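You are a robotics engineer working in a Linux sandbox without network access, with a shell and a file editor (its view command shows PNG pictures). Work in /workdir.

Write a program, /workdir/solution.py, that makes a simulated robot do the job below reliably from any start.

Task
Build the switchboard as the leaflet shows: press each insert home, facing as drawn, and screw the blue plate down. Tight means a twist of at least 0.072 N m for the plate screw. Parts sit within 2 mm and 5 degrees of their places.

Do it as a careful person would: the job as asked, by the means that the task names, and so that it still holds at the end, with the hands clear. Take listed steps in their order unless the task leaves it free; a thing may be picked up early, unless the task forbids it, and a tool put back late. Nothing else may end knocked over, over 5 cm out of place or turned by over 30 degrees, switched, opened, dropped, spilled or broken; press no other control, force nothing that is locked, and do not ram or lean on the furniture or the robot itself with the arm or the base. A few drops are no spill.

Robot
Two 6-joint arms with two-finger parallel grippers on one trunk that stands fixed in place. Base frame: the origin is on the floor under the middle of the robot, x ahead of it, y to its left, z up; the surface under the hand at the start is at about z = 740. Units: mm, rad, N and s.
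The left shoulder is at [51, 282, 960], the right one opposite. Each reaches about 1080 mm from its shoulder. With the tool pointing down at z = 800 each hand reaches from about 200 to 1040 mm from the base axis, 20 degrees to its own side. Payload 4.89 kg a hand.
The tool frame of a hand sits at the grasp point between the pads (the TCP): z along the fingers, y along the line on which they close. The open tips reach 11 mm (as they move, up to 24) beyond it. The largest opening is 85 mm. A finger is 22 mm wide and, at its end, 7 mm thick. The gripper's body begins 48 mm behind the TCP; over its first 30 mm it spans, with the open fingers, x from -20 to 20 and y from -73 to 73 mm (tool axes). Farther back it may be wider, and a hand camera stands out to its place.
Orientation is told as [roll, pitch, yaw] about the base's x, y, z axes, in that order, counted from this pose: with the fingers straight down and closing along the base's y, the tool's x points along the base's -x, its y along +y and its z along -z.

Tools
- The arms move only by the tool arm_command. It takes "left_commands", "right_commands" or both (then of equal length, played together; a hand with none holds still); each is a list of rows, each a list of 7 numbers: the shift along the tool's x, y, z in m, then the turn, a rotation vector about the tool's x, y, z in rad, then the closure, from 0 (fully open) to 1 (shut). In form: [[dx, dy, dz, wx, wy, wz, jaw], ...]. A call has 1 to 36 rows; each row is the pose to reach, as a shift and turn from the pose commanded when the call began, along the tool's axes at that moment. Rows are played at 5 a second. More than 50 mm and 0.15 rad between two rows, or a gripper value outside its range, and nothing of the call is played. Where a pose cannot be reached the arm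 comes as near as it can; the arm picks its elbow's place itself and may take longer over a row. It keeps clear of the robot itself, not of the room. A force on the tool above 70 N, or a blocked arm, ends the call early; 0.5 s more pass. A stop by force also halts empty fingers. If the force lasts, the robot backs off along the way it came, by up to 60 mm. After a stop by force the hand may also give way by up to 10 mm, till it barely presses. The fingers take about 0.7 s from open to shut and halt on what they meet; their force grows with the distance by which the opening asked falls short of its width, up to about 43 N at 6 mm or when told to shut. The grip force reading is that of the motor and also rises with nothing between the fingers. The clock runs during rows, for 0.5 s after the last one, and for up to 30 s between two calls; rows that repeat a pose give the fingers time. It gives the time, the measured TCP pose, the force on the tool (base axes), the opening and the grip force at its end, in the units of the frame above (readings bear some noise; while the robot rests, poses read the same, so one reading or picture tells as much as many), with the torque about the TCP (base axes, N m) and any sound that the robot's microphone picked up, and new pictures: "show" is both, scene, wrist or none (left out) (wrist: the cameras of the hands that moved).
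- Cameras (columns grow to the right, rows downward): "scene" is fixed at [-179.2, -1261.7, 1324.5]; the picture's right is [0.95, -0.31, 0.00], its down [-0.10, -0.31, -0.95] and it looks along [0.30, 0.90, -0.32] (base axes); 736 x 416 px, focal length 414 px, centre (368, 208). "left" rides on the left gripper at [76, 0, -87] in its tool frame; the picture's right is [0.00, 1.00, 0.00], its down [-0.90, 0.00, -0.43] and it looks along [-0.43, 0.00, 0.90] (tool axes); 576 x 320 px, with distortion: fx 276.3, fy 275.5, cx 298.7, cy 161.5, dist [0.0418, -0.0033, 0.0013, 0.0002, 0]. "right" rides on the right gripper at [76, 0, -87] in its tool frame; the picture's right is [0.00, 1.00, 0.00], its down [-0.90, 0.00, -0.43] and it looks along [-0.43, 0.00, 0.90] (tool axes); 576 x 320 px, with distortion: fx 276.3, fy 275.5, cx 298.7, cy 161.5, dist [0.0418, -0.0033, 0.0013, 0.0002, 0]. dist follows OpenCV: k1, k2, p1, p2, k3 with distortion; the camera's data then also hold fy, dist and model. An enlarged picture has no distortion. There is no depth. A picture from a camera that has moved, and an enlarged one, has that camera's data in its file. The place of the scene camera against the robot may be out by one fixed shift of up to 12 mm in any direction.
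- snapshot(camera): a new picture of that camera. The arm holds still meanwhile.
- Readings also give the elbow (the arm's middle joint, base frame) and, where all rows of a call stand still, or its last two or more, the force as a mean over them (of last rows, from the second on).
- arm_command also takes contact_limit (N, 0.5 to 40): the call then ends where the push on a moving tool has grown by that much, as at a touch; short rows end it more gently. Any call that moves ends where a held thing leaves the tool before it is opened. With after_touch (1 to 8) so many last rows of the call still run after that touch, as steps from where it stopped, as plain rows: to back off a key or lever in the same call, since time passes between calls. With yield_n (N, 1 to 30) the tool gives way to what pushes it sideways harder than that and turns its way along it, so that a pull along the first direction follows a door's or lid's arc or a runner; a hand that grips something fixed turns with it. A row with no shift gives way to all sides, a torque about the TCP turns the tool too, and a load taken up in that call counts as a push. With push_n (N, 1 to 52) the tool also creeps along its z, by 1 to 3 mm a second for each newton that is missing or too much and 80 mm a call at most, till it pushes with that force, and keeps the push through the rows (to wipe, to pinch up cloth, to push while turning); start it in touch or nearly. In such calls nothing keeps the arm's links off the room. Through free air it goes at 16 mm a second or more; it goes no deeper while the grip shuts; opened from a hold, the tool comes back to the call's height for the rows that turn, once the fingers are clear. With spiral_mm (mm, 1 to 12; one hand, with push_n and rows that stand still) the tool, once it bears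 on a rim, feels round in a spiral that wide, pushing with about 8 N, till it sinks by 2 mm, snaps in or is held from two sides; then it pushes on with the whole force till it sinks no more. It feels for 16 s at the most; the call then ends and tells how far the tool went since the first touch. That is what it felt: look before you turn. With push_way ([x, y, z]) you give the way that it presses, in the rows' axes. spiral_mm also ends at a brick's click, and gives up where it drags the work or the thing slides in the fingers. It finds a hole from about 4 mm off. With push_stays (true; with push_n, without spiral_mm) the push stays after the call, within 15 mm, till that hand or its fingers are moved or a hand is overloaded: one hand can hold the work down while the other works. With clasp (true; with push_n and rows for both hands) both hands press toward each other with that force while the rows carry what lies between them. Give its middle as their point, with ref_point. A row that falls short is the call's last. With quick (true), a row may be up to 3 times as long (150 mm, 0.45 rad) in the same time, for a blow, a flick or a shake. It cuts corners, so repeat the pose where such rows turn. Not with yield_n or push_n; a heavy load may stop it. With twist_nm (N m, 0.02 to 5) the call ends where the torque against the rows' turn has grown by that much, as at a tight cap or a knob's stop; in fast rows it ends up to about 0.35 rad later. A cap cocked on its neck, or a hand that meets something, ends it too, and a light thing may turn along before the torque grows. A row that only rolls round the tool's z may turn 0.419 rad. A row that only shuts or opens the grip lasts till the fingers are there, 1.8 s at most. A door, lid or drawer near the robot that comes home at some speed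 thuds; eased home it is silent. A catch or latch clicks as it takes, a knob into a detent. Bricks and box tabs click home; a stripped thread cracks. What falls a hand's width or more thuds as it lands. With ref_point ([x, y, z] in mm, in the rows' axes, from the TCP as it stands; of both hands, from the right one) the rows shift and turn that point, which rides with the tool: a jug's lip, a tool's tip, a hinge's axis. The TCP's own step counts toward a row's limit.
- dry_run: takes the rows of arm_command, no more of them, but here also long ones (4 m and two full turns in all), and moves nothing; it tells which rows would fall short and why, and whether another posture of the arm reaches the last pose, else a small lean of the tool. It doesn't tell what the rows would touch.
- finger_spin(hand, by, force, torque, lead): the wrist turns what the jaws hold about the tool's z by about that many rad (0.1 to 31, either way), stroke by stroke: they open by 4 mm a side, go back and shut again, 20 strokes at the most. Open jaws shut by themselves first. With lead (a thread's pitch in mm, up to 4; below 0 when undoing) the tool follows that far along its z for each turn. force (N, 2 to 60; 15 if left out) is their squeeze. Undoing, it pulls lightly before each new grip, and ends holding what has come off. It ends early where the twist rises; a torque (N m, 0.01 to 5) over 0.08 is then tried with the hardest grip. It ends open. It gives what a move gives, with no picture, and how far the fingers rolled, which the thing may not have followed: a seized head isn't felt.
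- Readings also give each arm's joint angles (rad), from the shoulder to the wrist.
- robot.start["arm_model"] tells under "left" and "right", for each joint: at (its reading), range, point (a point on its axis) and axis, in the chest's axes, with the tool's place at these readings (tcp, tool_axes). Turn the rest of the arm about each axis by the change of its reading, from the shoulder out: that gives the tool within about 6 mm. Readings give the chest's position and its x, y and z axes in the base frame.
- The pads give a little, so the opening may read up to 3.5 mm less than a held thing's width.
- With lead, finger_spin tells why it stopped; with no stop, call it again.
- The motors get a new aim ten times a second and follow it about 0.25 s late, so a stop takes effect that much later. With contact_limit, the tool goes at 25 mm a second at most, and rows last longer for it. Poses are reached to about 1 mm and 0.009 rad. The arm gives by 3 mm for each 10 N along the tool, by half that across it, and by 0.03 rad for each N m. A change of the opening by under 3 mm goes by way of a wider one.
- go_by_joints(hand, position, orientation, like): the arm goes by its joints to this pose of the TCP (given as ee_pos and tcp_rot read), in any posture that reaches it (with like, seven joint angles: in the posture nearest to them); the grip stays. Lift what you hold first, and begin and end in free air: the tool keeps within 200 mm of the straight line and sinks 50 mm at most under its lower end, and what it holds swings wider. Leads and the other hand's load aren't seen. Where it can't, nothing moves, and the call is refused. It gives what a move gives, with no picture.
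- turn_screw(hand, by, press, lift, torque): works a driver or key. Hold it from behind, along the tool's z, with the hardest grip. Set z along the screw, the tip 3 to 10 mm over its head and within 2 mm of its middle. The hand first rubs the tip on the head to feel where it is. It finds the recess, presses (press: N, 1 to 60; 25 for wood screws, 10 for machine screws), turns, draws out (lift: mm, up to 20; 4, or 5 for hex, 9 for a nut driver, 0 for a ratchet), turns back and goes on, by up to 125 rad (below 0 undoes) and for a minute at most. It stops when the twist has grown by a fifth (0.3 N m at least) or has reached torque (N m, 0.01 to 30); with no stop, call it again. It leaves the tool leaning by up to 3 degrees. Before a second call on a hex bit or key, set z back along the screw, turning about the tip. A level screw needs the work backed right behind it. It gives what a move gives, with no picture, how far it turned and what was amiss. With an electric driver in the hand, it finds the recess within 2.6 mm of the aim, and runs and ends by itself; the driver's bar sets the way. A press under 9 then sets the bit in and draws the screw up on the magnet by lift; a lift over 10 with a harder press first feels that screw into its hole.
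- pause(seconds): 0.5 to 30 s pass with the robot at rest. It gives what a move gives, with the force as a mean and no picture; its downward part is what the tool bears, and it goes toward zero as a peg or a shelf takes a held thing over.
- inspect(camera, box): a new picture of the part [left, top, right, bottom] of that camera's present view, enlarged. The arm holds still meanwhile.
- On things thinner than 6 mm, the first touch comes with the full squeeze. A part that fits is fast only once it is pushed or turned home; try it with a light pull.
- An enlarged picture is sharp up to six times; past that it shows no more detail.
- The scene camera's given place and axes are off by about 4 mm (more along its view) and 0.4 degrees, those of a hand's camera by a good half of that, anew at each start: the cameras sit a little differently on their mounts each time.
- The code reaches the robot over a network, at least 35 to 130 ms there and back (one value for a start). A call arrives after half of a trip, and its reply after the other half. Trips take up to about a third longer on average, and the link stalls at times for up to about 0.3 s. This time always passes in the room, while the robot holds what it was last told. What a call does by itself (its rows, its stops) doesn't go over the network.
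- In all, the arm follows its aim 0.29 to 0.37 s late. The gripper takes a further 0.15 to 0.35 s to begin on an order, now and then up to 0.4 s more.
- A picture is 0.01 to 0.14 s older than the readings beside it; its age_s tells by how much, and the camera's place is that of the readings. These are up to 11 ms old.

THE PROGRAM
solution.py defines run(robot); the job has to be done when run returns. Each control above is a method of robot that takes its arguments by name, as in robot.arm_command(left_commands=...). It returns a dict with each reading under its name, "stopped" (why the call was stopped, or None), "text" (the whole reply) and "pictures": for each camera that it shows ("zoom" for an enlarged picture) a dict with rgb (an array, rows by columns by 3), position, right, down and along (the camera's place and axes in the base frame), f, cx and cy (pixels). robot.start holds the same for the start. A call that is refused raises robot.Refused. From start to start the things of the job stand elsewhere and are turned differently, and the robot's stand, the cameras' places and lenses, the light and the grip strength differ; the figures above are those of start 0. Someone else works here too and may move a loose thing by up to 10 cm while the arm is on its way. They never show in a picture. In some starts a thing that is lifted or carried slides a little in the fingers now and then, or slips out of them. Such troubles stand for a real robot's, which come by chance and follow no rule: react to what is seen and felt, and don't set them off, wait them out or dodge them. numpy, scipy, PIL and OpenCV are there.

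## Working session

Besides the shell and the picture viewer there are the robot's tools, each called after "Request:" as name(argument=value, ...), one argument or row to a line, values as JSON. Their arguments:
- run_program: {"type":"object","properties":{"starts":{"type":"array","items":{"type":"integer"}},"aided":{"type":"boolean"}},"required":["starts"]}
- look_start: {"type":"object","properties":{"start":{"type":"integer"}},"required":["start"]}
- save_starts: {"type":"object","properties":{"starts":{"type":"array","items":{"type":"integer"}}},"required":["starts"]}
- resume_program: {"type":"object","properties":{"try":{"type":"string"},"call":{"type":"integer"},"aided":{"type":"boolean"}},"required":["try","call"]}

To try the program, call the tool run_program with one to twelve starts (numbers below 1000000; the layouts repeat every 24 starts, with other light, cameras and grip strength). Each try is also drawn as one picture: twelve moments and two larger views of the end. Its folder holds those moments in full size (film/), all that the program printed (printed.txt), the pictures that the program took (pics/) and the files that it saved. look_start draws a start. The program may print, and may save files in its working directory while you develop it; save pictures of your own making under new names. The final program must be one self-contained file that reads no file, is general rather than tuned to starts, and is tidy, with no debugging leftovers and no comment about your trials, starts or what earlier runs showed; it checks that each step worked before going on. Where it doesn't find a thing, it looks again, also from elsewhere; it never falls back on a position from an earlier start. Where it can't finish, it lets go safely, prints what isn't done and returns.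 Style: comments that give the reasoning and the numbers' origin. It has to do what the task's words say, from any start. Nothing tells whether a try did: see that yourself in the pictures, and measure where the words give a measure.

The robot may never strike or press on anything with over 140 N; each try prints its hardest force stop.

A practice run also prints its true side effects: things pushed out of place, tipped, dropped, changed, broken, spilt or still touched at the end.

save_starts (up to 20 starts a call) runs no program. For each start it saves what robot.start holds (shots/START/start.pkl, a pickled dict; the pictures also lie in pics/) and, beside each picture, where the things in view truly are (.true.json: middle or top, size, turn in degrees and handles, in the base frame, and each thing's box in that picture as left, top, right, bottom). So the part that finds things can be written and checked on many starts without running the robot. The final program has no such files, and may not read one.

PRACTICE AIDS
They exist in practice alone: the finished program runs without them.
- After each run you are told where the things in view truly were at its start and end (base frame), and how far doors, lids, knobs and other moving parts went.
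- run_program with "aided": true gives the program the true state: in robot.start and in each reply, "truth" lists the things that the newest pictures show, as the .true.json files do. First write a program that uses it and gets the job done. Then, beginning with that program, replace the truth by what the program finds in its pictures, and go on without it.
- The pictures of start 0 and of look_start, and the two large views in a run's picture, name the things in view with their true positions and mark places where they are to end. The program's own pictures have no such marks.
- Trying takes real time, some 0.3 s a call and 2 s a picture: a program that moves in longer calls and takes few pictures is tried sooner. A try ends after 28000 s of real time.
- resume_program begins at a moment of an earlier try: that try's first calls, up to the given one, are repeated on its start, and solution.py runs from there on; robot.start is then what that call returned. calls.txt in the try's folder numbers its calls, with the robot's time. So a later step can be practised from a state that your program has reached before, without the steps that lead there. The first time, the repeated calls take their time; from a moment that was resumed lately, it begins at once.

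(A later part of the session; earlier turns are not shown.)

```bash
cd /workdir && cat src/30_vision.py src/40_arm.py
```

```text
# ----------------------------------------------------------------------------------- vision

class View:
    """A picture without distortion, the camera's pose, and what the hand hides in it."""

    def __init__(self, picture, tool=None, opening=85.0):
        self.rgb = picture["rgb"].astype(np.float32)
        self.height, self.width = self.rgb.shape[:2]
        self.f, self.centre = picture["f"], np.array([picture["cx"], picture["cy"]])
        self.stated = camera_pose(picture)
        self.camera = self.stated               # replaced once the camera's mount is known
        self.tool = tool
        self.blinds = [] if tool is None else [(finger_shape(opening), tool)]

    def pixels(self, points):
        local = (points - self.camera[:3, 3]) @ self.camera[:3, :3]
        return self.centre + self.f * local[..., :2] / np.maximum(local[..., 2:], 1.0)

    def rays(self, pixels):
        local = np.c_[(pixels - self.centre) / self.f, np.ones(len(pixels))]
        return local @ self.camera[:3, :3].T / np.linalg.norm(local, axis=1)[:, None]

    def inside(self, pixels, margin=2):
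        size = np.array([self.width, self.height])
        return ((pixels > margin) & (pixels < size - 1 - margin)).all(-1)

    def colours(self, pixels):
        grid = pixels.astype(np.float32)
        return cv2.remap(self.rgb, grid[..., 0], grid[..., 1], cv2.INTER_LINEAR,
                         borderMode=cv2.BORDER_REPLICATE)

    def scale(self, point):
        """Pixels to the mm at that point."""
        return self.f / max((point - self.camera[:3, 3]) @ self.camera[:3, 2], 1.0)


def camera_pose(picture):
    axes = np.array([picture["right"], picture["down"], picture["along"]], float).T
    pose = shift(*picture["position"])
    pose[:3, :3] = Rotation.from_matrix(axes).as_matrix()
    return pose


def render(scene, eye, rays):
    """Depth and colour along rays through a scene, which is a list of (shape, pose)."""
    depth, colour = np.full(len(rays), np.inf), np.tile(BENCH, (len(rays), 1))
    for shape, pose in scene:
        far, shade = shape.cast(carry(inverse(pose), eye), rays @ pose[:3, :3], pose[2, :3])
        nearer = far < depth
        depth[nearer], colour[nearer] = far[nearer], shade[nearer]
    return depth, colour


class Edges:
    """The edges of a thing that a view should show, and the picture's slope across each.

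    The step of colour that the model gives for an edge picks that edge out from shadows and
    from its neighbours, which step another way.
    """

    STEP = 0.5                                  # px between samples across an edge

    def __init__(self, view, shape, pose, reach, others=()):
        eye = view.camera[:3, 3]
        points, tangents = shape.outline(carry(inverse(pose), eye))
        shown = view.inside(view.pixels(carry(pose, points)))
        points, tangents = points[shown], tangents[shown]
        world = carry(pose, points)
        at = view.pixels(world)
        along = view.pixels(carry(pose, points + 0.1 * tangents)) - at
        along /= np.linalg.norm(along, axis=1)[:, None] + 1e-9
        across = along[:, ::-1] * [-1, 1]
        # Rays right beside the edge tell whether it shows; rays 1.5 px off, whether it stands
        # clear of other edges.
        probes = np.vstack([at + k * across for k in (-0.05, 0.05, -1.5, 1.5)])
        depth, colour = render([(shape, pose), *others, *view.blinds], eye, view.rays(probes))
        depth, colour = depth.reshape(4, -1), colour.reshape(4, -1, 3)
        step, wider = colour[1] - colour[0], colour[3] - colour[2]
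        strength = np.linalg.norm(step, axis=1)
        keep = ((depth[:2].min(0) > np.linalg.norm(world - eye, axis=1) - 0.7) & (strength > 0.3)
                & (np.linalg.norm(step - wider, axis=1) < 0.5 * strength))
        # Turn each normal toward the brighter side, so that one number takes up the blur's bias.
        bright = np.where(step[keep].sum(1) > 0, 1.0, -1.0)[:, None]
        self.view, self.points, self.at = view, points[keep], at[keep]
        self.across, self.strength = across[keep] * bright, strength[keep]
        self.reach = max(2.0, reach * view.scale(pose[:3, 3]))
        self.offsets = np.arange(-round(self.reach) - 3, round(self.reach) + 3.1, self.STEP)
        self.slope = np.zeros((len(self.at), len(self.offsets)))
        if len(self.at):
            line = self.at[:, None] + self.offsets[:, None] * self.across[:, None]
            seen = sum(view.colours(line + k * along[keep, None]) for k in (-1, 0, 1)) / 3
            profile = (seen * (step[keep] * bright / strength[keep, None])[:, None]).sum(2)
            self.slope = gaussian_filter1d(profile, 1.8, axis=1, order=1) / self.STEP

    def match(self):
        """Picks for each edge the steepest slope near where it should be."""
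        slope, offsets = self.slope, self.offsets[1:-1]
        middle = slope[:, 1:-1]
        peak = (middle >= slope[:, :-2]) & (middle > slope[:, 2:]) & (abs(offsets) <= self.reach)
        worth = np.where(peak, middle * np.exp(-(offsets / self.reach) ** 2), 0)
        best, index = worth.argmax(1) + 1, np.arange(len(slope))
        a, b, c = (slope[index, best + k] for k in (-1, 0, 1))
        offset = self.offsets[best] + self.STEP * (a - c) / (2 * np.minimum(a - 2 * b + c, -1e-6))
        self.found = self.at + np.clip(offset, -99, 99)[:, None] * self.across
        # Grain gives slopes up to about 3 grey levels a pixel; from 15 on an edge is plain.
        self.weight = np.where(worth.max(1) > 0, np.clip((b - 3) / 12, 0, 1), 0)
        return self

    def misses(self, pose):
        return ((self.view.pixels(carry(pose, self.points)) - self.found) * self.across).sum(1)


def nudged(pose, change, axes, pivot):
    """The pose shifted along and turned about the given axes, through the point pivot."""
    return (shift(*(pivot + axes @ change[:3])) @ turn(*(axes @ change[3:6]))
            @ shift(*-pivot) @ pose)


def sweep(views, shape, pose, reach, swing, others=()):
    """Tries a grid of shifts and turns on the bench; gives the pose with the most edges met."""
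    edges = [Edges(view, shape, pose, 1.5 * reach + swing * shape.size.max() / 2, others)
             for view in views]
    steps = np.linspace(-reach, reach, 21)
    turns = np.linspace(-swing, swing, 9) if swing else [0.0]
    grid = np.array(list(itertools.product(steps, steps, turns)))
    votes = np.zeros(len(grid))
    for edge in edges:
        if len(edge.at):
            moves = []
            for change in np.eye(6)[[0, 1, 5]] * 0.01:
                moved = carry(nudged(pose, change, np.eye(3), pose[:3, 3]), edge.points)
                moves.append(((edge.view.pixels(moved) - edge.at) * edge.across).sum(1) / 0.01)
            blur = max(1.0, reach / 20 * edge.view.scale(pose[:3, 3]) / edge.STEP)
            worth = gaussian_filter1d(np.clip(edge.slope, -10, 15), blur, axis=1)
            column = np.rint((grid @ np.array(moves) - edge.offsets[0]) / edge.STEP).astype(int)
            votes += worth[np.arange(len(worth)), column.clip(0, worth.shape[1] - 1)].sum(1)
    x, y, yaw = grid[votes.argmax()]
    return nudged(pose, np.array([x, y, 0, 0, 0, yaw]), np.eye(3), pose[:3, 3])


FLAT = (30, 30, 0.01, 1e-4, 1e-4, 1.0)          # how freely a thing that lies on the bench is fitted


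def fit(views, shape, pose, freedom=FLAT, reaches=(2.5, 1.2, 0.6), others=(), axes=np.eye(3)):
    """Lays a shape's edges on those in the views.  Gives its pose and the share of edges met.

    freedom is how far it is expected to be off, along and about the axes.
    """
    start, pivot = pose, carry(pose, [0, 0, shape.size[2]])
    freedom = np.append(freedom, 0.3)           # last: the blur's bias in px
    change, met = np.zeros(7), 0.0
    for reach in reaches:
        edges = [Edges(view, shape, pose, reach, others).match() for view in views]
        weight = np.concatenate([edge.weight for edge in edges])
        if weight.sum() < 6:
            return pose, 0.0

        def misses(change):
            moved = nudged(start, change * freedom, axes, pivot)
            return np.concatenate([edge.misses(moved) for edge in edges]) - change[6] * freedom[6]

        slack = max(0.5, edges[0].reach / 5)
        for _ in range(4):                      # Gauss-Newton, with Cauchy weights against strays
            miss = misses(change)
            slopes = np.array([misses(change + 1e-3 * e) - miss for e in np.eye(7)]).T / 1e-3
            weighted = slopes.T * weight / (1 + (miss / slack) ** 2)
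            change -= np.linalg.solve(weighted @ slopes + np.eye(7), weighted @ miss + change)
        pose = nudged(start, change * freedom, axes, pivot)
        close = max(1.0, 0.4 * views[0].scale(pivot))
        met = float(np.mean((abs(misses(change)) < close) & (weight > 0.1)))
    return pose, met


# -------------------------------------------------------------------------------------- arms

class Trouble(Exception):
    """A step did not work out; the text says what was seen or felt."""


def tool_pose(point, yaw, lean=(0.0, 0.0), beyond=0.0):
    """The tool's pose with the spot `beyond` mm past its TCP on point.

    lean is the way that the fingers point off straight down; its length is the angle.
    """
    return (shift(*point) @ turn(lean[1], -lean[0], 0) @ turn(z=yaw) @ DOWN @ shift(z=-beyond))


def lean_of(pose):
    level = pose[:2, 2]
    return level * math.atan2(norm(level), -pose[2, 2]) / max(norm(level), 1e-9)


def heading(angle):
    return np.array([math.cos(angle), math.sin(angle)])


class Arm:
    """One arm with its gripper and camera."""

    STRIDE, SWING = 45.0, 0.14                  # of a row; the robot takes 50 mm and 0.15 rad

    def __init__(self, robot, side):
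        self.robot, self.side = robot, side
        self.sign = 1 if side == "left" else -1
        model = robot.start["arm_model"][side]
        point, axis = np.array(model["point"]), np.array(model["axis"])
        self.foot = point[0] + robot.start["chest position"]
        # Lengths from the robot's own model: upper arm and forearm, the wrist's sideways
        # offset, its short link, and the way from its middle to the TCP.
        links = [point[3] - point[1], point[4] - point[3]]
        self.span = sum(norm(link - axis[1] * (link @ axis[1])) for link in links)
        self.offset = (point[6] - point[0]) @ axis[1]
        self.link = abs((point[6] - point[4]) @ axis[5])
        self.hand = abs((model["tcp"] - point[5]) @ axis[6])
        self.roll_limit = model["range"][6][1]
        self.jaw = 0.0
        self.read(robot.start)
        picture = robot.start["pictures"][side]
        self.lens = picture["f"], np.array([picture["cx"], picture["cy"]])
        self.frame = np.array(picture["rgb"].shape[1::-1])
        self.mount = inverse(self.pose) @ camera_pose(picture)      # the camera's stated place
        self.fix = np.eye(4)                    # from there to its true place, see calibrate

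    def read(self, reply):
        self.reply = reply
        self.pose = shift(*reply[self.side + "_ee_pos"])
        self.pose[:3, :3] = (Rotation.from_euler("xyz", reply[self.side + "_tcp_rot"]).as_matrix()
                             @ DOWN[:3, :3])
        self.opening = reply[self.side + "_gripper_width"]
        self.force = np.array(reply[self.side + "_ft_force"])
        self.torque = np.array(reply[self.side + "_ft_torque"])
        return reply

    # ---- reach

    def posture(self, pose):
        """For a pose of the tool: the length the arm has to spare, its bearing, its wrist's roll."""
        wrist = carry(pose, [0, 0, -self.hand]) - self.foot
        sideways = np.clip(self.offset / max(norm(wrist[:2]), 1.0), -1, 1)
        bearing = math.atan2(wrist[1], wrist[0]) - math.asin(sideways)
        link = np.cross(pose[:3, 2], [-math.sin(bearing), math.cos(bearing), 0])
        link /= max(norm(link), 1e-9)
        end = wrist - self.link * link
        spare = self.span - math.hypot(end[:2] @ heading(bearing), end[2])
        return spare, bearing, math.atan2(-link @ pose[:3, 1], -link @ pose[:3, 0])

    def reaches(self, pose, spare=6.0):
        """With under 6 mm to spare the elbow is within 0.25 rad of straight."""
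        left, _, roll = self.posture(pose)
        return left > spare and abs(roll) < self.roll_limit - 0.04

    def angles(self, pose):
        """Yaw and lean of a pose; the yaw is counted the way that the wrist can go."""
        lean = lean_of(pose)
        yaw = yaw_of(turn(-lean[1], lean[0], 0) @ pose)
        _, bearing, roll = self.posture(pose)
        return bearing + roll + wrap(yaw - bearing - roll), lean

    # ---- moves

    def play(self, poses, **options):
        """Plays poses as rows.  They count from where the tool is, so misses do not add up."""
        back = inverse(self.pose)
        rows = [[*map(float, (back @ pose)[:3, 3] / 1000), *map(float, rotation_of(back @ pose)),
                 self.jaw] for pose in poses]
        return self.read(self.robot.arm_command(**{self.side + "_commands": rows}, **options))

    def path(self, start, goal, stride=STRIDE):
        (yaw0, lean0), (yaw1, lean1) = self.angles(start), self.angles(goal)
        count = max(1, math.ceil(max(gap(start, goal)[0] / stride,
                                     (abs(yaw1 - yaw0) + norm(lean1 - lean0)) / self.SWING)))
        return [tool_pose(start[:3, 3] + k * (goal - start)[:3, 3], yaw0 + k * (yaw1 - yaw0),
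                          lean0 + k * (lean1 - lean0)) for k in np.arange(1, count + 1) / count]

    def move(self, *goals, stride=STRIDE, rest=1):
        """Goes through the goals in straight lines, then rests for some rows."""
        poses = [pose for a, b in zip((self.pose, *goals), goals)
                 for pose in self.path(a, b, stride)] + [goals[-1]] * rest
        while poses:
            # A call turns by less than half a turn, where a rotation vector would flip over.
            count = 1
            while count < min(36, len(poses)) and gap(self.pose, poses[count])[1] < 2.6:
                count += 1
            if gap(self.pose, poses[0])[0] > 49 or gap(self.pose, poses[0])[1] > 0.149:
                poses = self.path(self.pose, poses[0]) + poses[1:]
                continue
            stopped = self.play(poses[:count])["stopped"]
            if stopped or gap(self.pose, poses[count - 1])[0] > 15:
                raise Trouble(f"the {self.side} arm stopped short ({stopped})")
            poses = poses[count:]

    def settle(self, goal, within=0.25):
        """A move misses by up to 1 mm; small further moves take that out."""
        for _ in range(4):
            distance, angle = gap(self.pose, goal)
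            if distance < within and angle < within / 60:
                break
            self.move(goal, stride=10.0)

    def set_opening(self, opening):
        """Takes effect with the next move.  The opening is 85 mm times (1 - closure)."""
        self.jaw = float(np.clip(1 - opening / 85, 0, 1))

    def grip(self, opening):
        self.set_opening(opening)
        return self.play([self.pose] * 3)

    def feel(self, way, force, step=1.0):
        """Moves by `way` in short rows till the push has grown by force.  Tells if it has."""
        poses = self.path(self.pose, shift(*way) @ self.pose, max(step, norm(way) / 35.5))
        return self.play(poses, contact_limit=force)["stopped"] is not None

    # ---- camera

    def aim(self, point, bearing, slant, distance, above=0.15):
        """The tool's pose that has the camera see point from that distance, along a line with
        that bearing and slant from straight down, `above` rad over the picture's middle, where
        the fingers are not in the way."""
        own_slant = math.acos(self.mount[2, 2])
        line = np.append(math.sin(slant) * heading(bearing), -math.cos(slant))
        pose = tool_pose(point - distance * line, bearing,
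                         (slant + above - own_slant) * heading(bearing))
        return pose @ shift(*-self.mount[:3, 3])

    def look(self, points=None, margin=6.0):
        """An enlarged picture that holds the points, or the whole view; it has no distortion."""
        box = [0, 0, *self.frame]
        if points is not None:
            local = carry(inverse(self.pose @ self.mount @ self.fix), points)
            pixels = self.lens[1] + self.lens[0] * local[:, :2] / np.maximum(local[:, 2:], 20)
            edge = margin * self.lens[0] / local[:, 2].mean()
            low = np.clip(pixels.min(0) - edge, 0, self.frame - 20)
            high = np.clip(pixels.max(0) + edge, low + 20, self.frame)
            box = [*low, *high]
        reply = self.robot.inspect(camera=self.side, box=[int(value) for value in box])
        picture = reply["pictures"]["zoom"]
        view = View(picture, camera_pose(picture) @ inverse(self.mount), self.opening)
        view.camera = view.stated @ self.fix
        return view


def corners(shape, pose):
    half = shape.size / 2
    return carry(pose, list(itertools.product((-half[0], half[0]), (-half[1], half[1]),
                                              (0, shape.size[2]))))


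def calibrate(arm, views, shape, pose):
    """Finds the true place of the camera on its hand from views of one thing from all round.

    Gives the thing's pose and the share of edges met.
    """
    # The task gives the mount's error as about 2.5 mm and 0.004 rad, more along the view.
    freedom = np.array([20, 20, 3, 1e-4, 1e-4, 0.2, 4, 4, 8, 0.005, 0.005, 0.005, 0.3])
    change = np.zeros(len(freedom))
    guesses = [sweep([view], shape, pose, 12, 0.05) for view in views]

    def unpack(change):
        change = change * freedom
        arm.fix = shift(*change[6:9]) @ turn(*change[9:12])
        for view in views:
            view.camera = view.stated @ arm.fix
        return nudged(pose, change, np.eye(3), pose[:3, 3])

    def misses(change):
        moved = unpack(change)
        return np.append(np.concatenate([edge.weight * (edge.misses(moved) - change[12] * 0.3)
                                         for edge in edges]), 0.5 * change)

    for reach in 4.0, 2.0, 1.0:
        edges = [Edges(view, shape, guess, reach).match() for view, guess in zip(views, guesses)]
        result = least_squares(misses, change, loss="soft_l1", f_scale=0.3, max_nfev=25)
        change = result.x
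        guesses = [unpack(change)] * len(views)
    weight = np.concatenate([edge.weight for edge in edges])
    return guesses[0], float(np.mean((abs(result.fun[:len(weight)]) < 1) & (weight > 0.1)))
```

```bash
cd /workdir && cat dev/dbg.py dev/x1.py dev/x4h.py dev/x6.py dev/x11.py dev/mont.py
```

```text
# ---- dev helpers
import pickle, time
np.set_printoptions(suppress=True, precision=2, linewidth=200)
def draw(view, shape, pose, others=(), s=2, reach=1.0, im=None):
    if im is None: im = cv2.resize(view.rgb.astype(np.uint8), None, fx=s, fy=s, interpolation=cv2.INTER_CUBIC)
    e = Edges(view, shape, pose, reach, others).match()
    for a, b, w in zip(e.at, e.found, e.weight):
        if w > 0.1: cv2.circle(im, tuple(np.round((b + 0.5) * s - 0.5).astype(int)), 1, (255, 0, 0), -1)
        cv2.circle(im, tuple(np.round((a + 0.5) * s - 0.5).astype(int)), 1, (0, 255, 0), -1)
    return im
NAMES = {'wooden switchboard base': BASE, 'blue face plate': PLATE, 'three pin socket': SOCKET, 'iron regulator': REGULATOR, 'fuse base': FUSE_BASE, 'red main switch': MAIN_SWITCH, 'cream switch': SWITCH, 'green pilot lamp': LAMP, 'black charging outlet': OUTLET, 'white fuse bridge': BRIDGE, 'plate screw': SCREW}
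def true_things(T): return [(NAMES[t['name']], on_table(*t['centre'][:2], math.radians(t['yaw']))) for t in T if t['name'] in NAMES]
def P6(T): return np.r_[T[:3, 3], np.degrees(rotation_of(T))].round(2)
def load_view(d, opening=None):
    v = View.__new__(View); v.rgb = d['rgb'].astype(np.float32); v.height, v.width = v.rgb.shape[:2]
    v.f, v.centre, v.stated, v.camera, v.tool = d['f'], d['centre'], d['stated'], d['camera'], d['tool']
    w = d.get('opening', 85) if opening is None else opening
    v.blinds = [(finger_shape(w), v.tool)] if v.tool is not None else []
    return v

LOG=[]
def keep(name,view,**k):
    LOG.append((name,dict(rgb=view.rgb.astype(np.uint8),f=view.f,centre=view.centre,stated=view.stated,camera=view.camera,tool=view.tool,**k)))
    pickle.dump(LOG,open('log.pkl','wb'))
def brief(a,tag):
    extra=[l for l in a.reply['text'].split('\n') if not l.startswith(('left_','right_','chest','t:','right joints','left joints'))]
    print(tag,a.pose[:3,3],'F',a.force,'T',a.torque,'w',a.opening,a.reply[a.side+'_finger_force'],extra)
def cal(a,base):
    views=[];c=carry(base,[0,0,RIM]); b0=a.posture(tool_pose(c,0))[1]
    for az,sl,d in ((0,0.1,260),(0,0.55,240),(1.5,0.35,300),(2.7,0.3,250),(-1.5,0.35,300)):
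        p=a.aim(c,b0+az,sl,d)
        if a.reaches(p): a.move(p,rest=3); views.append(a.look(corners(BASE,base),15))
    base,m=calibrate(a,views,BASE,base); print('cal',a.side,P6(a.fix),P6(base),m,len(views)); return base

def servo(a,goal,within=0.3,swing=0.004,tries=8,gain=0.7):
    errs=[]
    for k in range(tries):
        d=(goal-a.pose)[:3,3]; r=rotation_of(goal@inverse(a.pose))
        errs.append((round(norm(d[:2]),2),round(float(r[2])*1000)))
        if norm(d[:2])<within and abs(d[2])<0.7 and abs(r[2])<swing: break
        p=shift(*(a.pose[:3,3]+gain*d))@turn(*(r*[0.3,0.3,gain]))@shift(*-a.pose[:3,3])@a.pose
        a.play([p]*2)
    print('  servo',errs[-1],end=' ')
def heard(a): return [l for l in a.reply['text'].split('\n') if l.startswith('heard')]
def pick2(a,sh,p,depth,others):
    H=sh.size[2] if sh in(BRIDGE,SCREW) else CAP; width=sh.size[1]
    yaw=wrap(2*yaw_of(p))/2
    top=carry(p,[0,0,H]); a.set_opening(85)
    a.move(shift(z=max(0,860-a.pose[2,3]))@a.pose,tool_pose(top+[0,0,70],yaw),rest=3)
    v=a.look(corners(sh,p),10)
    p=sweep([v],sh,p,5,0.1); p,m=fit([v],sh,p,(30,30,1,1e-4,1e-4,1)); print('part',sh.name,P6(p),m); keep('pre',v,shape=sh.name,pose=p,opening=a.opening)
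    if m<0.4: return None
    top=carry(p,[0,0,H]); yaw=yaw+wrap(2*(yaw_of(p)-yaw))/2
    g=tool_pose(top-[0,0,depth],yaw,beyond=tip_depth(width))
    a.set_opening(width+10); a.move(shift(z=15)@g); a.move(g,stride=8,rest=2); servo(a,g,0.6,0.02)
    v2=a.look(corners(sh,p),4); q,m=fit([v,v2],sh,p,(3,3,1,1e-4,1e-4,0.1),(1.5,0.8,0.4)); keep('at',v2,shape=sh.name,pose=q,opening=a.opening)
    a.grip(0); print(a.opening,end=' ')
    if a.opening<width-4: return None
    held=inverse(a.pose)@q
    v=a.look(corners(sh,q),4); q,m=fit([v],sh,q,(0.3,1,0.3,1e-4,1e-4,0.03),(1.5,0.8,0.4),axes=q[:3,:3]); keep('grip',v,shape=sh.name,pose=q,opening=a.opening)
    held=inverse(v.tool)@q; print('  held seen',P6(held@DOWN),m)
    a.move(shift(z=70)@a.pose,rest=3)
    return held

def resumed(robot,n,fixes):
    st=pickle.load(open('/workdir/shots/%d/start.pkl'%n,'rb')); now=robot.start
    class P:
        start=st
        def __getattr__(s,k): return getattr(robot,k)
    arms=[Arm(P(),'left'),Arm(P(),'right')]
    for a,f in zip(arms,fixes):
        a.fix=shift(*f[:3])@turn(*np.radians(f[3:])); a.read(now); a.jaw=1.0 if now[a.side+'_finger_force']>5 else 1-a.opening/85
    return arms
FIX1=([-2.27,3.78,7.26,-0.04,-0.16,0.38],[-2.65,-0.22,-1.99,0.04,0.17,-0.16])
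park=lambda a:(a.set_opening(85),a.move(shift(z=max(0,950-a.pose[2,3]))@a.pose,tool_pose([450,560*a.sign,1050],0)))
def rest_of(r): return [l for l in r['text'].split('\n') if not l.startswith(('left_','right_','chest','t:','right joints','left joints'))]
def run0(robot):
    T=true_things(__import__('json').load(open('/workdir/shots/1/pics/000_scene.true.json'))['things'])
    L,R=Arm(robot,'left'),Arm(robot,'right')
    park(L); base=cal(R,T[0][1]); park(R); base=cal(L,T[0][1]); a=L; placed=[]
    for sh,seat in INSERTS:
        k=[i for i,t in enumerate(T) if t[0] is sh][0]; p=T.pop(k)[1]
        for _ in range(3):
            n=L if p[1,3]>-200 else R
            if n is not a: park(a); a=n
            held=pick2(a,sh,p,7.5,[])
            if held is not None: break
            a.set_opening(85); a.move(shift(z=80)@a.pose,rest=3); tr=true_things(robot.snapshot(camera=a.side)['truth'])
            p=min([t[1] for t in tr if t[0] is sh],key=lambda q:gap(q,p)[0]); print('  moved to',P6(p))
        goal=base@seat@inverse(held)
        if sh.facings==2 and not a.reaches(goal,0): seat=seat@turn(z=math.pi); goal=base@seat@inverse(held)
        if not a.reaches(goal): print('  no reach',a.posture(goal))
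        others=[(s,base@q) for s,q in placed]
        a.move(shift(z=50)@goal,rest=3,stride=25); v=a.look(); b,m=fit([v],BASE,base,(30,30,1,1e-4,1e-4,1),others=others+[(sh,v.tool@held)]); keep('over',v,pose=b,opening=a.opening,held=held)
        goal=b@seat@inverse(held)
        a.move(shift(z=18)@goal,stride=20,rest=2); v2=a.look(); b,m=fit([v,v2],BASE,b,(3,3,1,1e-4,1e-4,0.1),(1.2,0.6),others=others+[(sh,v2.tool@held)]); keep('hover',v2,pose=b,opening=a.opening,held=held); print('  base',P6(b),m)
        v=a.look(corners(sh,a.pose@held),4); keep('inhand',v,shape=sh.name,pose=v.tool@held,opening=a.opening)
        goal=b@seat@inverse(held); base=b
        a.move(shift(z=14)@goal,stride=3); servo(a,shift(z=14)@goal,0.5,0.008,4); f0=a.force.copy()
        for i in range(3):
            t0=a.reply['t']; a.play([a.pose]*12,push_n=12,yield_n=2); print('  down',a.reply['stopped'],round(a.reply['t']-t0,1),a.pose[:3,3]-goal[:3,3],1000*rotation_of(a.pose@inverse(goal)),a.force-f0,a.torque,heard(a))
            if heard(a): break
        keep('in',a.look(),pose=b,opening=a.opening,held=held)
        a.move(shift(z=(a.force-f0)[2]*0.3)@a.pose)
        a.grip(sh.size[1]+6); a.move(shift(z=70)@a.pose,rest=3)
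        v=a.look(corners(sh,b@seat),10); keep('done',v,shape=sh.name,pose=b@seat,opening=a.opening)
        placed.append((sh,seat))
    park(a)
    a=R; plate=on_table(543,-389,math.radians(1))
    views=[]
    for bearing,slant in (0,0.1),(1.2,0.3):
        a.move(a.aim(plate[:3,3],bearing,slant,250),rest=3); views.append(a.look(corners(PLATE,plate),10)); keep('plate',views[-1])
    plate=sweep(views,PLATE,plate,4,0.03); plate,m=fit(views,PLATE,plate,(30,30,1,1e-4,1e-4,1)); print('plate',P6(plate),m)
    g=tool_pose(carry(plate,[0,0,RIB_TOP-6.5]),yaw_of(plate),beyond=tip_depth(RIB)); a.set_opening(14)
    a.move(shift(z=30)@g); a.move(g,stride=6,rest=2); servo(a,g,0.5,0.006,5); a.grip(0); print('grip',a.opening,a.force,a.torque)
    v=a.look(); q,m=fit([v],PLATE,plate,(2,2,0.5,1e-4,1e-4,0.03),(1.5,0.8,0.4)); held=inverse(v.tool)@q; print('held',P6(held@DOWN),m); keep('pgrip',v,pose=q,opening=a.opening)
    a.move(shift(z=75)@a.pose,stride=15,rest=3); print(a.force,a.torque)
    v=a.look(); q,m=fit([v],PLATE,v.tool@held,(2,2,2,0.05,0.05,0.03),(2.5,1.2,0.6)); held=inverse(v.tool)@q; print('held',P6(held@DOWN),m); keep('plift',v,pose=q,opening=a.opening)
    seat=shift(z=RIM); goal=base@seat@inverse(held)
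    a.move(shift(z=40)@goal,stride=25,rest=3); others=[(s,base@q) for s,q in INSERTS]
    v=a.look(); q,m=fit([v],PLATE,v.tool@held,(2,2,2,0.05,0.05,0.03),(2.5,1.2,0.6),others=others+[(BASE,base)]); print('held',P6(inverse(v.tool)@q@DOWN),m); keep('pover',v,pose=q,opening=a.opening)
    b,m=fit([v],BASE,base,(3,3,1,1e-4,1e-4,0.03),others=others+[(PLATE,q)]); print('base',P6(b),m)
    goal=b@seat@inverse(held)
    a.move(shift(z=21)@goal,stride=8,rest=2); servo(a,shift(z=21)@goal,0.4,0.004,8); keep('phover',a.look(),opening=a.opening)
    a.move(shift(z=13)@goal,stride=3,rest=2); servo(a,shift(z=13)@goal,0.4,0.004,8)
    for i in range(4):
        a.play([a.pose]*12,push_n=6,yield_n=1); print('  down',a.pose[:3,3]-goal[:3,3],1000*rotation_of(a.pose@inverse(goal)),a.force,a.torque,heard(a))
    keep('pin',a.look(),opening=a.opening)
    a.grip(10.5); print(a.opening,a.force); a.move(shift(z=120)@a.pose,rest=3); keep('pdone',a.look(),opening=a.opening)

    print('SCREWS'); base=b; seatp=base@shift(z=RIM)
    for (x,y),hole in (((598,-277),(114,66)),((435,-219),(114,-66))):
        p=on_table(x,y); views=[]; a.set_opening(40)
        for yaw in 0,1.4:
            a.move(shift(z=max(0,860-a.pose[2,3]))@a.pose,tool_pose([x,y,830],yaw),rest=3); views.append(a.look(corners(SCREW,p),10)); keep('screw',views[-1],opening=a.opening)
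        p=sweep(views,SCREW,p,4,0); p,m=fit(views,SCREW,p,(30,30,1,1e-4,1e-4,1e-4)); print('screw',P6(p),m)
        yaw=yaw_of(base)+math.atan2(hole[1],hole[0]); yaw=wrap(2*yaw)/2
        g=tool_pose(carry(p,[0,0,SHANK+0.3]),yaw,beyond=tip_depth(9)); a.set_opening(18)
        a.move(shift(z=40)@g,shift(z=12)@g); a.move(g,stride=4,rest=2); servo(a,g,0.5,0.05,5); keep('sat',a.look(corners(SCREW,p),8),opening=a.opening); a.grip(0); print('grip',a.opening,a.force)
        v=a.look(corners(SCREW,p),8); q,m=fit([v],SCREW,p,(2,2,0.3,1e-4,1e-4,1e-4),(1.5,0.8,0.4)); held=inverse(v.tool)@q; print('held',P6(held@DOWN)[:3],m); keep('sgrip',v,pose=q,opening=a.opening)
        a.move(shift(z=65)@a.pose,stride=20)
        tip=carry(base,[*hole,RIM+SHEET]); goal=shift(*(tip-(a.pose@held)[:3,3]))@a.pose
        a.move(shift(z=28)@goal,stride=25,rest=3); v=a.look(); keep('sover',v,opening=a.opening)
        seatp,m=fit([v],PLATE,seatp,(3,3,1,1e-4,1e-4,0.03),others=others+[(BASE,base)]); print('plate in base',P6(inverse(base)@seatp),m)
        tip=carry(seatp,[*hole,SHEET]); goal=shift(*(tip-(a.pose@held)[:3,3]))@a.pose
        a.move(shift(z=2.5)@goal,stride=6,rest=2); servo(a,shift(z=2.5)@goal,0.3,0.05,10); keep('shover',a.look([tip,tip+[0,0,22]],10),opening=a.opening)
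        for i in range(3):
            a.play([a.pose]*8,push_n=4,yield_n=1); print('  down',a.pose[:3,3]-goal[:3,3],a.force,heard(a))
        keep('sin',a.look([tip,tip+[0,0,22]],10),opening=a.opening)
        for i in range(9):
            t0=a.reply['t']; a.read(robot.finger_spin(hand=a.side,by=12.6,lead=0.8,force=20,torque=0.1)); print('  spin',round(a.reply['t']-t0),a.pose[:3,3]-goal[:3,3],round(yaw_of(a.pose)-yaw,2),a.opening,a.force,a.torque,rest_of(a.reply))
            keep('spin',a.look([tip,tip+[0,0,22]],10),opening=a.opening)
            if a.pose[2,3]-goal[2,3]<-12.5: break
        a.set_opening(14); a.move(shift(z=70)@a.pose,rest=3); keep('sdone',a.look([tip,tip+[0,0,22]],20),opening=a.opening)
    park(a)
def run(robot):
    import io,contextlib,traceback
    with open('out.txt','w') as f, contextlib.redirect_stdout(f):
        try: run0(robot)
        except Exception: traceback.print_exc(file=f)
    print(open('out.txt').read()[-200:])
def viewpoint(a,point,yaw,slant,distance):
    for extra in np.arange(0,1.0,0.08):
        out=heading(math.atan2(*(point-a.foot)[1::-1]))
        pose=shift(*point)@turn(extra*out[1],-extra*out[0],0)@shift(*-point)@a.aim(point,yaw,slant,distance,0.1)
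        if a.reaches(pose,10): return pose
park=lambda a:(a.set_opening(85),a.move(shift(z=max(0,950-a.pose[2,3]))@a.pose,tool_pose([400,700*a.sign,1080],0.6*a.sign)))
def truth(robot,a): return robot.snapshot(camera=a.side)['truth']
def run0(robot):
    L,R=Arm(robot,'left'),Arm(robot,'right'); T=robot.start['truth']
    base=[p for s,p in true_things(T) if s is BASE][0]; c=carry(base,[0,0,RIM])
    for a in L,R: keep('first',a.look(),side=a.side)
    park(L); tr={}
    for a in R,L:
        views=[]; b0=math.atan2(*(c-a.foot)[1::-1])
        for az,sl,d in ((0,0.1,240),(0,0.55,200),(1.5,0.3,270),(2.6,0.15,230),(-1.5,0.3,270)):
            p=viewpoint(a,c,b0+az,sl,d)
            if p is not None: a.move(p,rest=3); views.append(a.look(corners(BASE,base),15)); keep('cal',views[-1],side=a.side)
        b,m=calibrate(a,views,BASE,base); print('cal',a.side,P6(a.fix),P6(b),m,len(views))
        for dx,dy in ((-110,-20),(170,-20),(170,-270),(-110,-270)) if a is R else ((-110,230),(170,230),(170,480),(-110,480)):
            pt=np.array([c[0]+dx,c[1]+dy,TABLE]); p=viewpoint(a,pt,0,0.2,400)
            if p is None: print('no view',dx,dy); continue
            a.move(p,rest=3)
            for x in 0,288:
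                for y in 0,160:
                    pic=robot.inspect(camera=a.side,box=[x,y,x+288,y+160]); v=View(pic['pictures']['zoom'],a.pose); v.camera=v.stated@a.fix
                    LOG.append(('survey',dict(rgb=v.rgb.astype(np.uint8),f=v.f,centre=v.centre,stated=v.stated,camera=v.camera,tool=v.tool,truth=pic['truth'])))
                    for t in pic['truth']: tr[t['name'],tuple(t['centre'])]=t
            keep('whole',a.look(),side=a.side)
        if a is R: park(a)
    T=[t for t in true_things(tr.values()) if t[0] not in(BASE,PLATE) and L.reaches(tool_pose(t[1][:3,3]+[0,0,100],0),25)]
    rng=np.random.default_rng(int(c[0])); rng.shuffle(T); a=L; seen=set(); n=0
    for sh,p in T:
        if sh in seen or n>=5: continue
        seen.add(sh); n+=1
        try:
            H=sh.size[2] if sh in(BRIDGE,SCREW) else CAP; yaw=wrap(2*yaw_of(p))/2
            for az in 0.9,-0.9:
                a.move(shift(z=max(0,870-a.pose[2,3]))@a.pose,viewpoint(a,carry(p,[0,0,15]),az,0.35,190),rest=3); keep('close',a.look(corners(sh,p),25),shape=sh.name,pose=p,opening=a.opening)
            g=tool_pose(carry(p,[0,0,H-7]),yaw,beyond=tip_depth(sh.size[1])); a.set_opening(sh.size[1]+9)
            a.move(shift(z=60)@g); a.move(g,stride=10,rest=2); a.grip(0); a.move(shift(z=75)@g)
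            q=a.pose[:3,3].copy(); lean=rng.uniform(0.3,0.6)*heading(rng.uniform(-1.5,1.5))
            if n%2==0: q[:2]=carry(base,[rng.uniform(-100,0)*np.sign(base[0,1]),rng.uniform(-60,60),0])[:2]; lean*=0.1
            a.move(tool_pose(q,yaw,lean),stride=25); a.grip(85); a.move(shift(z=80)@a.pose,rest=3)
            for az in 0,1.5,-1.5:
                a.move(viewpoint(a,np.array([*q[:2],755]),az,0.4,250),rest=3); v=a.look(); keep('drop',v,shape=sh.name,hint=q,truth=truth(robot,a) if az==0 else None)
        except Exception as e: print(sh.name,repr(e))
def run(robot):
    import io,contextlib,traceback
    with open('out.txt','w') as f, contextlib.redirect_stdout(f):
        try: run0(robot)
        except Exception: traceback.print_exc(file=f)
import numpy as np, cv2
def mont(ims,cols,path,labels=None,scale=1):
    ims=[i if i.ndim==3 else np.dstack([i]*3) for i in ims]
    if scale!=1: ims=[cv2.resize(np.ascontiguousarray(i),None,fx=scale,fy=scale,interpolation=cv2.INTER_AREA if scale<1 else cv2.INTER_CUBIC) for i in ims]
    h=max(i.shape[0] for i in ims); w=max(i.shape[1] for i in ims)
    W=np.zeros((h*((len(ims)+cols-1)//cols),w*cols,3),np.uint8)
    for k,im in enumerate(ims):
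        W[k//cols*h:k//cols*h+im.shape[0],k%cols*w:k%cols*w+im.shape[1]]=np.clip(im,0,255)
        if labels: cv2.putText(W,str(labels[k]),(k%cols*w+3,k//cols*h+14),0,0.45,(255,0,255),1)
    cv2.imwrite(path,W[...,::-1])
```

```bash
cd /workdir && cat dev/x10.py dev/x8.py; cat shots/0/pics/000_left.true.json | head -c 2500; ls runs/019_start0 shots/0 shots/0/pics
```

```text
def rows(a,items,**o):
    back=inverse(a.pose)
    R=[[*map(float,(back@p)[:3,3]/1000),*map(float,rotation_of(back@p)),float(j)] for p,j in items]
    a.jaw=items[-1][1]
    return a.read(a.robot.arm_command(**{a.side+'_commands':R},**o))
def run0(robot):
    L,R=Arm(robot,'left'),Arm(robot,'right'); a=R
    park(L); base=cal(R,on_table(592,-133,math.radians(-91))); others=[]
    for (x,y),hole in (((598,-277),(114,66)),((435,-219),(114,-66))):
      try:
        p=on_table(x,y); views=[]; a.set_opening(40)
        for yaw in 0,1.4:
            a.move(shift(z=max(0,860-a.pose[2,3]))@a.pose,tool_pose([x,y,830],yaw),rest=3); views.append(a.look(corners(SCREW,p),10)); keep('screw',views[-1],opening=a.opening)
        p=sweep(views,SCREW,p,4,0); p,m=fit(views,SCREW,p,(30,30,1,1e-4,1e-4,1e-4)); print('screw',P6(p),m); p[2,3]=base[2,3]
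        yaw=yaw_of(base)+math.atan2(9.7*hole[1]/66,13.7*hole[0]/114); yaw=wrap(2*yaw)/2
        g=tool_pose(carry(p,[0,0,SHANK-2.5]),yaw,beyond=tip_depth(9)); a.set_opening(18)
        a.move(shift(z=40)@g,shift(z=12)@g); a.move(g,stride=4,rest=2); servo(a,g,0.5,0.05,5); keep('sat',a.look(corners(SCREW,p),8),opening=a.opening,pose=p); a.grip(0); print('grip',a.opening,a.force)
        v=a.look(corners(SCREW,p),8); q,m=fit([v],SCREW,p,(2,2,0.3,1e-4,1e-4,1e-4),(1.5,0.8,0.4)); held=inverse(v.tool)@q; print('held',P6(held@DOWN)[:3],m); keep('sgrip',v,pose=q,opening=a.opening)
        a.move(shift(z=60)@a.pose,stride=20)
        tip=carry(base,[*hole,RIM+SHEET]); goal=shift(*(tip-(a.pose@held)[:3,3]))@a.pose
        a.move(shift(z=22)@goal,stride=25,rest=3); v=a.look(); keep('sover',v,opening=a.opening)
        base,m=fit([v],BASE,base,(3,3,0.3,1e-4,1e-4,0.03)); print('base',P6(base),m)
        tip=carry(base,[*hole,RIM]); goal=shift(*(tip-(a.pose@held)[:3,3]))@a.pose
        a.move(shift(z=2.5)@goal,stride=6,rest=2); keep('shover',a.look([tip,tip+[0,0,22]],10),opening=a.opening,pose=base,held=held)
        for off in (0,0):
            h=shift(z=2)@goal@(shift(x=off) if hole[1]>0 else shift(y=off)); a.move(h,stride=3); servo(a,h,0.25,0.05,10)
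            a.play([a.pose]*6,push_n=2); print('  touch',(inverse(goal)@a.pose)[:3,3],a.force); keep('touch',a.look([tip,tip+[0,0,22]],10),opening=a.opening,pose=base,held=held)
            t0=a.reply['t']; a.play([a.pose]*6,push_n=4,spiral_mm=3); print('  spiral',round(a.reply['t']-t0),off,(inverse(goal)@a.pose)[:3,3],a.force,rest_of(a.reply))
            if a.pose[2,3]-goal[2,3]<-4: break
        keep('sin',a.look([tip,tip+[0,0,22]],10),opening=a.opening)
        if a.pose[2,3]-goal[2,3]>-4:
            print('not in'); a.move(shift(z=40)@a.pose,tool_pose([x,y,830],yaw),g); a.grip(20); continue
        O=1-13/85; a.grip(13); print('  open',a.opening,a.pose[2,3]-goal[2,3],a.force)
        a.play([a.pose]*8,push_n=4); z0=a.pose[2,3]; print('  tips on plate',z0-tip_depth(13)-tip[2],a.force)
        xy=a.pose[:2,3].copy(); P=lambda phi,dz=0:tool_pose([*xy,z0+0.7+dz],yaw-phi)
        a.move(P(0)); a.move(P(-0.6),rest=2)
        for i in range(16):
            it=[]
            for k in range(3): it+=[(P(-0.6),1)]+[(P(f),1) for f in(-0.2,0.2,0.6)]+[(P(0.6),1),(P(0.6),O)]+[(P(f),O) for f in(0.2,-0.2,-0.6,-0.6)]
            rows(a,it[:-5] if i%2 else it); 
            if i%2: print(i,a.torque[2],end='; '); rows(a,it[-5:])
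        print()
        for step,n in (0.02,3),(0.1,3),(0.03,2):
            a.grip(13); a.move(P(-0.5)); a.grip(0); out=[a.torque[2]]
            for k in range(10):
                rows(a,[(a.pose@turn(z=step*(j+1)),1) for j in range(n)] if k<3 or step<0.1 else [(a.pose,1)]); out.append(a.torque[2])
            print(step,np.array(out),round(a.pose[2,3]-z0,1))
        for tw in 0.07,0.08,0.09,0.1,0.12,0.14:
            out=[]
            for k in range(3):
                a.grip(13); a.move(P(-0.5))
                rows(a,[(a.pose,1)]*2+[(a.pose@turn(z=0.05*(j+1)),1) for j in range(16)],twist_nm=tw); out.append((round(wrap(yaw-yaw_of(a.pose))+0.5,2),a.torque[2]))
            print(tw,np.array(out).ravel())
        for tq in 0.08,0.1,0.12,0.2:
            a.grip(13); a.move(P(-0.3)); t0=a.reply['t']
            a.read(robot.finger_spin(hand='right',by=0.6,lead=0.8,torque=tq,force=40)); print(tq,round(a.reply['t']-t0),round(wrap(yaw-yaw_of(a.pose)),2),a.pose[:3,3]-P(0)[:3,3],a.opening,rest_of(a.reply))
        a.move(shift(z=60)@a.pose); a.move(a.aim(tip,math.radians(40),0.9,130),rest=3); keep('side',a.look([tip,tip+[0,0,10]],15)); print([t for t in robot.snapshot(camera='right')['truth'] if 'screw' in t['name']])
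      except Trouble as e: print(e)
    park(a)
def run(robot):
    import io,contextlib,traceback
    with open('out.txt','w') as f, contextlib.redirect_stdout(f):
        try: run0(robot)
        except Exception: traceback.print_exc(file=f)
def rows(a,items,**o):
    back=inverse(a.pose)
    R=[[*map(float,(back@p)[:3,3]/1000),*map(float,rotation_of(back@p)),float(j)] for p,j in items]
    a.jaw=items[-1][1]
    return a.read(a.robot.arm_command(**{a.side+'_commands':R},**o))
def run0(robot):
    L,R=Arm(robot,'left'),Arm(robot,'right'); a=R
    park(L); base=cal(R,on_table(592,-133,math.radians(-91))); others=[]
    for (x,y),hole in (((598,-277),(114,66)),((435,-219),(114,-66)),((512,82),(-114,-66))):
      try:
        p=on_table(x,y); views=[]; a.set_opening(40)
        for yaw in 0,1.4:
            a.move(shift(z=max(0,860-a.pose[2,3]))@a.pose,tool_pose([x,y,830],yaw),rest=3); views.append(a.look(corners(SCREW,p),10)); keep('screw',views[-1],opening=a.opening)
        p=sweep(views,SCREW,p,4,0); p,m=fit(views,SCREW,p,(30,30,1,1e-4,1e-4,1e-4)); print('screw',P6(p),m); p[2,3]=base[2,3]
        yaw=yaw_of(base)+math.atan2(9.7*hole[1]/66,13.7*hole[0]/114); yaw=wrap(2*yaw)/2
        g=tool_pose(carry(p,[0,0,SHANK-2.5]),yaw,beyond=tip_depth(9)); a.set_opening(18)
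        a.move(shift(z=40)@g,shift(z=12)@g); a.move(g,stride=4,rest=2); servo(a,g,0.5,0.05,5); keep('sat',a.look(corners(SCREW,p),8),opening=a.opening,pose=p); a.grip(0); print('grip',a.opening,a.force)
        v=a.look(corners(SCREW,p),8); q,m=fit([v],SCREW,p,(2,2,0.3,1e-4,1e-4,1e-4),(1.5,0.8,0.4)); held=inverse(v.tool)@q; print('held',P6(held@DOWN)[:3],m); keep('sgrip',v,pose=q,opening=a.opening)
        a.move(shift(z=60)@a.pose,stride=20)
        tip=carry(base,[*hole,RIM+SHEET]); goal=shift(*(tip-(a.pose@held)[:3,3]))@a.pose
        a.move(shift(z=22)@goal,stride=25,rest=3); v=a.look(); keep('sover',v,opening=a.opening)
        base,m=fit([v],BASE,base,(3,3,0.3,1e-4,1e-4,0.03)); print('base',P6(base),m)
        tip=carry(base,[*hole,RIM]); goal=shift(*(tip-(a.pose@held)[:3,3]))@a.pose
        a.move(shift(z=2.5)@goal,stride=6,rest=2); keep('shover',a.look([tip,tip+[0,0,22]],10),opening=a.opening,pose=base,held=held)
        for off in (1.3,0):
            h=shift(z=2)@goal@(shift(x=off) if hole[1]>0 else shift(y=off)); a.move(h,stride=3); servo(a,h,0.25,0.05,10)
            a.play([a.pose]*6,push_n=2); print('  touch',(inverse(goal)@a.pose)[:3,3],a.force); keep('touch',a.look([tip,tip+[0,0,22]],10),opening=a.opening,pose=base,held=held)
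            t0=a.reply['t']; a.play([a.pose]*6,push_n=4,spiral_mm=3); print('  spiral',round(a.reply['t']-t0),off,(inverse(goal)@a.pose)[:3,3],a.force,rest_of(a.reply))
            if a.pose[2,3]-goal[2,3]<-4: break
        keep('sin',a.look([tip,tip+[0,0,22]],10),opening=a.opening)
        if a.pose[2,3]-goal[2,3]>-4:
            print('not in'); a.move(shift(z=40)@a.pose,tool_pose([x,y,830],yaw),g); a.grip(20); continue
        O=1-13/85; a.grip(13); print('  open',a.opening,a.pose[2,3]-goal[2,3],a.force)
        a.play([a.pose]*8,push_n=4); z0=a.pose[2,3]; print('  tips on plate',z0-tip_depth(13)-tip[2],a.force)
        xy=a.pose[:2,3].copy(); P=lambda phi,dz=0:tool_pose([*xy,z0+0.7+dz],yaw-phi)
        a.move(P(0)); a.move(P(-0.6),rest=2)
        for i in range(16):
            it=[]
            for k in range(3): it+=[(P(-0.6),1)]+[(P(f),1) for f in(-0.2,0.2,0.6)]+[(P(0.6),1),(P(0.6),O)]+[(P(f),O) for f in(0.2,-0.2,-0.6,-0.6)]
            t0=a.reply['t']; rows(a,it,twist_nm=0.06); a.reply['stopped'] and print('  strokes',i,round(a.reply['t']-t0),a.pose[:3,3]-P(0)[:3,3],round(wrap(yaw-yaw_of(a.pose)),2),a.opening,a.force,a.torque,rest_of(a.reply))
            if a.reply['stopped']: keep('spin',a.look([tip,tip+[0,0,10]],10),opening=a.opening)
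            if a.reply['stopped']: break
        for tw in (0.08,0.1,0.12,0.15,0.18,0.22,0.3):
            a.grip(13); a.move(P(-0.6)); a.grip(0)
            rows(a,[(P(f),1) for f in np.arange(-0.5,0.61,0.1)],twist_nm=tw); print('   ',tw,round(wrap(yaw-yaw_of(a.pose)),2),a.pose[2,3]-z0,a.opening,a.reply['right_finger_force'],a.force,a.torque[2],heard(a),bool(a.reply['stopped']))
            keep('tw%s'%tw,a.look([tip,tip+[0,0,10]],4),opening=a.opening)
        print(); a.grip(13); a.move(shift(z=60)@a.pose,rest=3); keep('sdone',a.look([tip,tip+[0,0,22]],20),opening=a.opening)
      except Trouble as e: print(e)
    park(a)
def run(robot):
    import io,contextlib,traceback
    with open('out.txt','w') as f, contextlib.redirect_stdout(f):
        try: run0(robot)
        except Exception: traceback.print_exc(file=f)
{"time_s": 0.0, "things": [{"name": "wooden switchboard base", "centre": [752.0, -128.0, 757.0], "size": [244.0, 148.0, 34.0], "yaw": -86.0, "tilt": 0, "foot_top_z": [740.0, 774.0], "box": [-2, 123, 144, 234]}, {"name": "blue face plate", "centre": [764.0, -372.0, 746.0], "size": [244.0, 148.0, 12.0], "yaw": -6.0, "tilt": 0, "foot_top_z": [740.0, 752.0]}, {"name": "three pin socket", "centre": [780.0, 63.0, 755.0], "size": [45.0, 45.0, 30.0], "yaw": 155.0, "tilt": 0, "foot_top_z": [740.0, 770.0], "box": [154, 174, 199, 217]}, {"name": "three pin socket", "centre": [747.0, 272.0, 755.0], "size": [45.0, 45.0, 30.0], "yaw": -133.0, "tilt": 0, "foot_top_z": [740.0, 770.0], "box": [295, 153, 340, 200]}, {"name": "three pin socket", "centre": [903.0, -92.0, 755.0], "size": [45.0, 45.0, 30.0], "yaw": -69.0, "tilt": 0, "foot_top_z": [740.0, 770.0], "box": [69, 240, 121, 280]}, {"name": "iron regulator", "centre": [931.0, 195.0, 759.0], "size": [45.0, 45.0, 39.0], "yaw":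 -175.0, "tilt": 0, "foot_top_z": [740.0, 779.0], "box": [253, 253, 284, 288]}, {"name": "fuse base", "centre": [932.0, 10.0, 755.0], "size": [22.0, 45.0, 30.0], "yaw": 180.0, "tilt": 0, "foot_top_z": [740.0, 770.0]}, {"name": "red main switch", "centre": [658.0, 209.0, 757.0], "size": [22.0, 45.0, 34.0], "yaw": 134.0, "tilt": 0, "foot_top_z": [740.0, 774.0], "box": [251, 97, 289, 138]}, {"name": "cream switch", "centre": [640.0, 122.0, 757.0], "size": [22.0, 45.0, 34.0], "yaw": 23.0, "tilt": 0, "foot_top_z": [740.0, 774.0], "box": [179, 87, 225, 121]}, {"name": "cream switch", "centre": [562.0, 189.0, 757.0], "size": [22.0, 45.0, 34.0], "yaw": -151.0, "tilt": 0, "foot_top_z": [740.0, 774.0], "box": [227, 19, 273, 58]}, {"name": "cream switch", "centre": [565.0, 256.0, 757.0], "size": [22.0, 45.0, 34.0], "yaw": 20.0, "tilt": 0, "foot_top_z": [740.0, 774.0], "box": [287, 24, 330, 59]}, {"name": "green pilot lamp", "centre": [827.0, 180.0, 756.0], "size": [22.0, 45.0, 32.0], "yaw": -30.0, "tilt": 0, "foot_top_z": [740.0, 772.0], "box": [240, 206, 274, 238]}, {"name": "black charging outlet", "centre": [641.0, 43.0, 755.0], "size": [22.0, 45.0, 30.0], "yaw": -14.0, "tilt": 0, "foot_top_z": [740.0, 770.0], "box": [114, 89, 164, 120]}, {"name": "white fuse bridge", "centre": [641.0, -49.0, 752.0], "size": [14.0, 32.0, 24.0], "yaw": -15.0, "tilt": 0, "foot_top_z": [740.0, 764.0], "box": [47, 93, 88, 114]}, {"name": "plate screw", "centre": [598.0, -312.0, 750.0], "size": [9.0, 9.0, 20.0], "yaw": 46.0, "tiruns/019_start0:
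calls.txt
film
film.png
log.pkl
out.txt
pics
printed.txt
solution.py

shots/0:
pics
start.pkl

shots/0/pics:
000_left.json
000_left.png
000_left.true.json
000_right.json
000_right.png
000_right.true.json
000_scene.json
000_scene.png
000_scene.true.json
```

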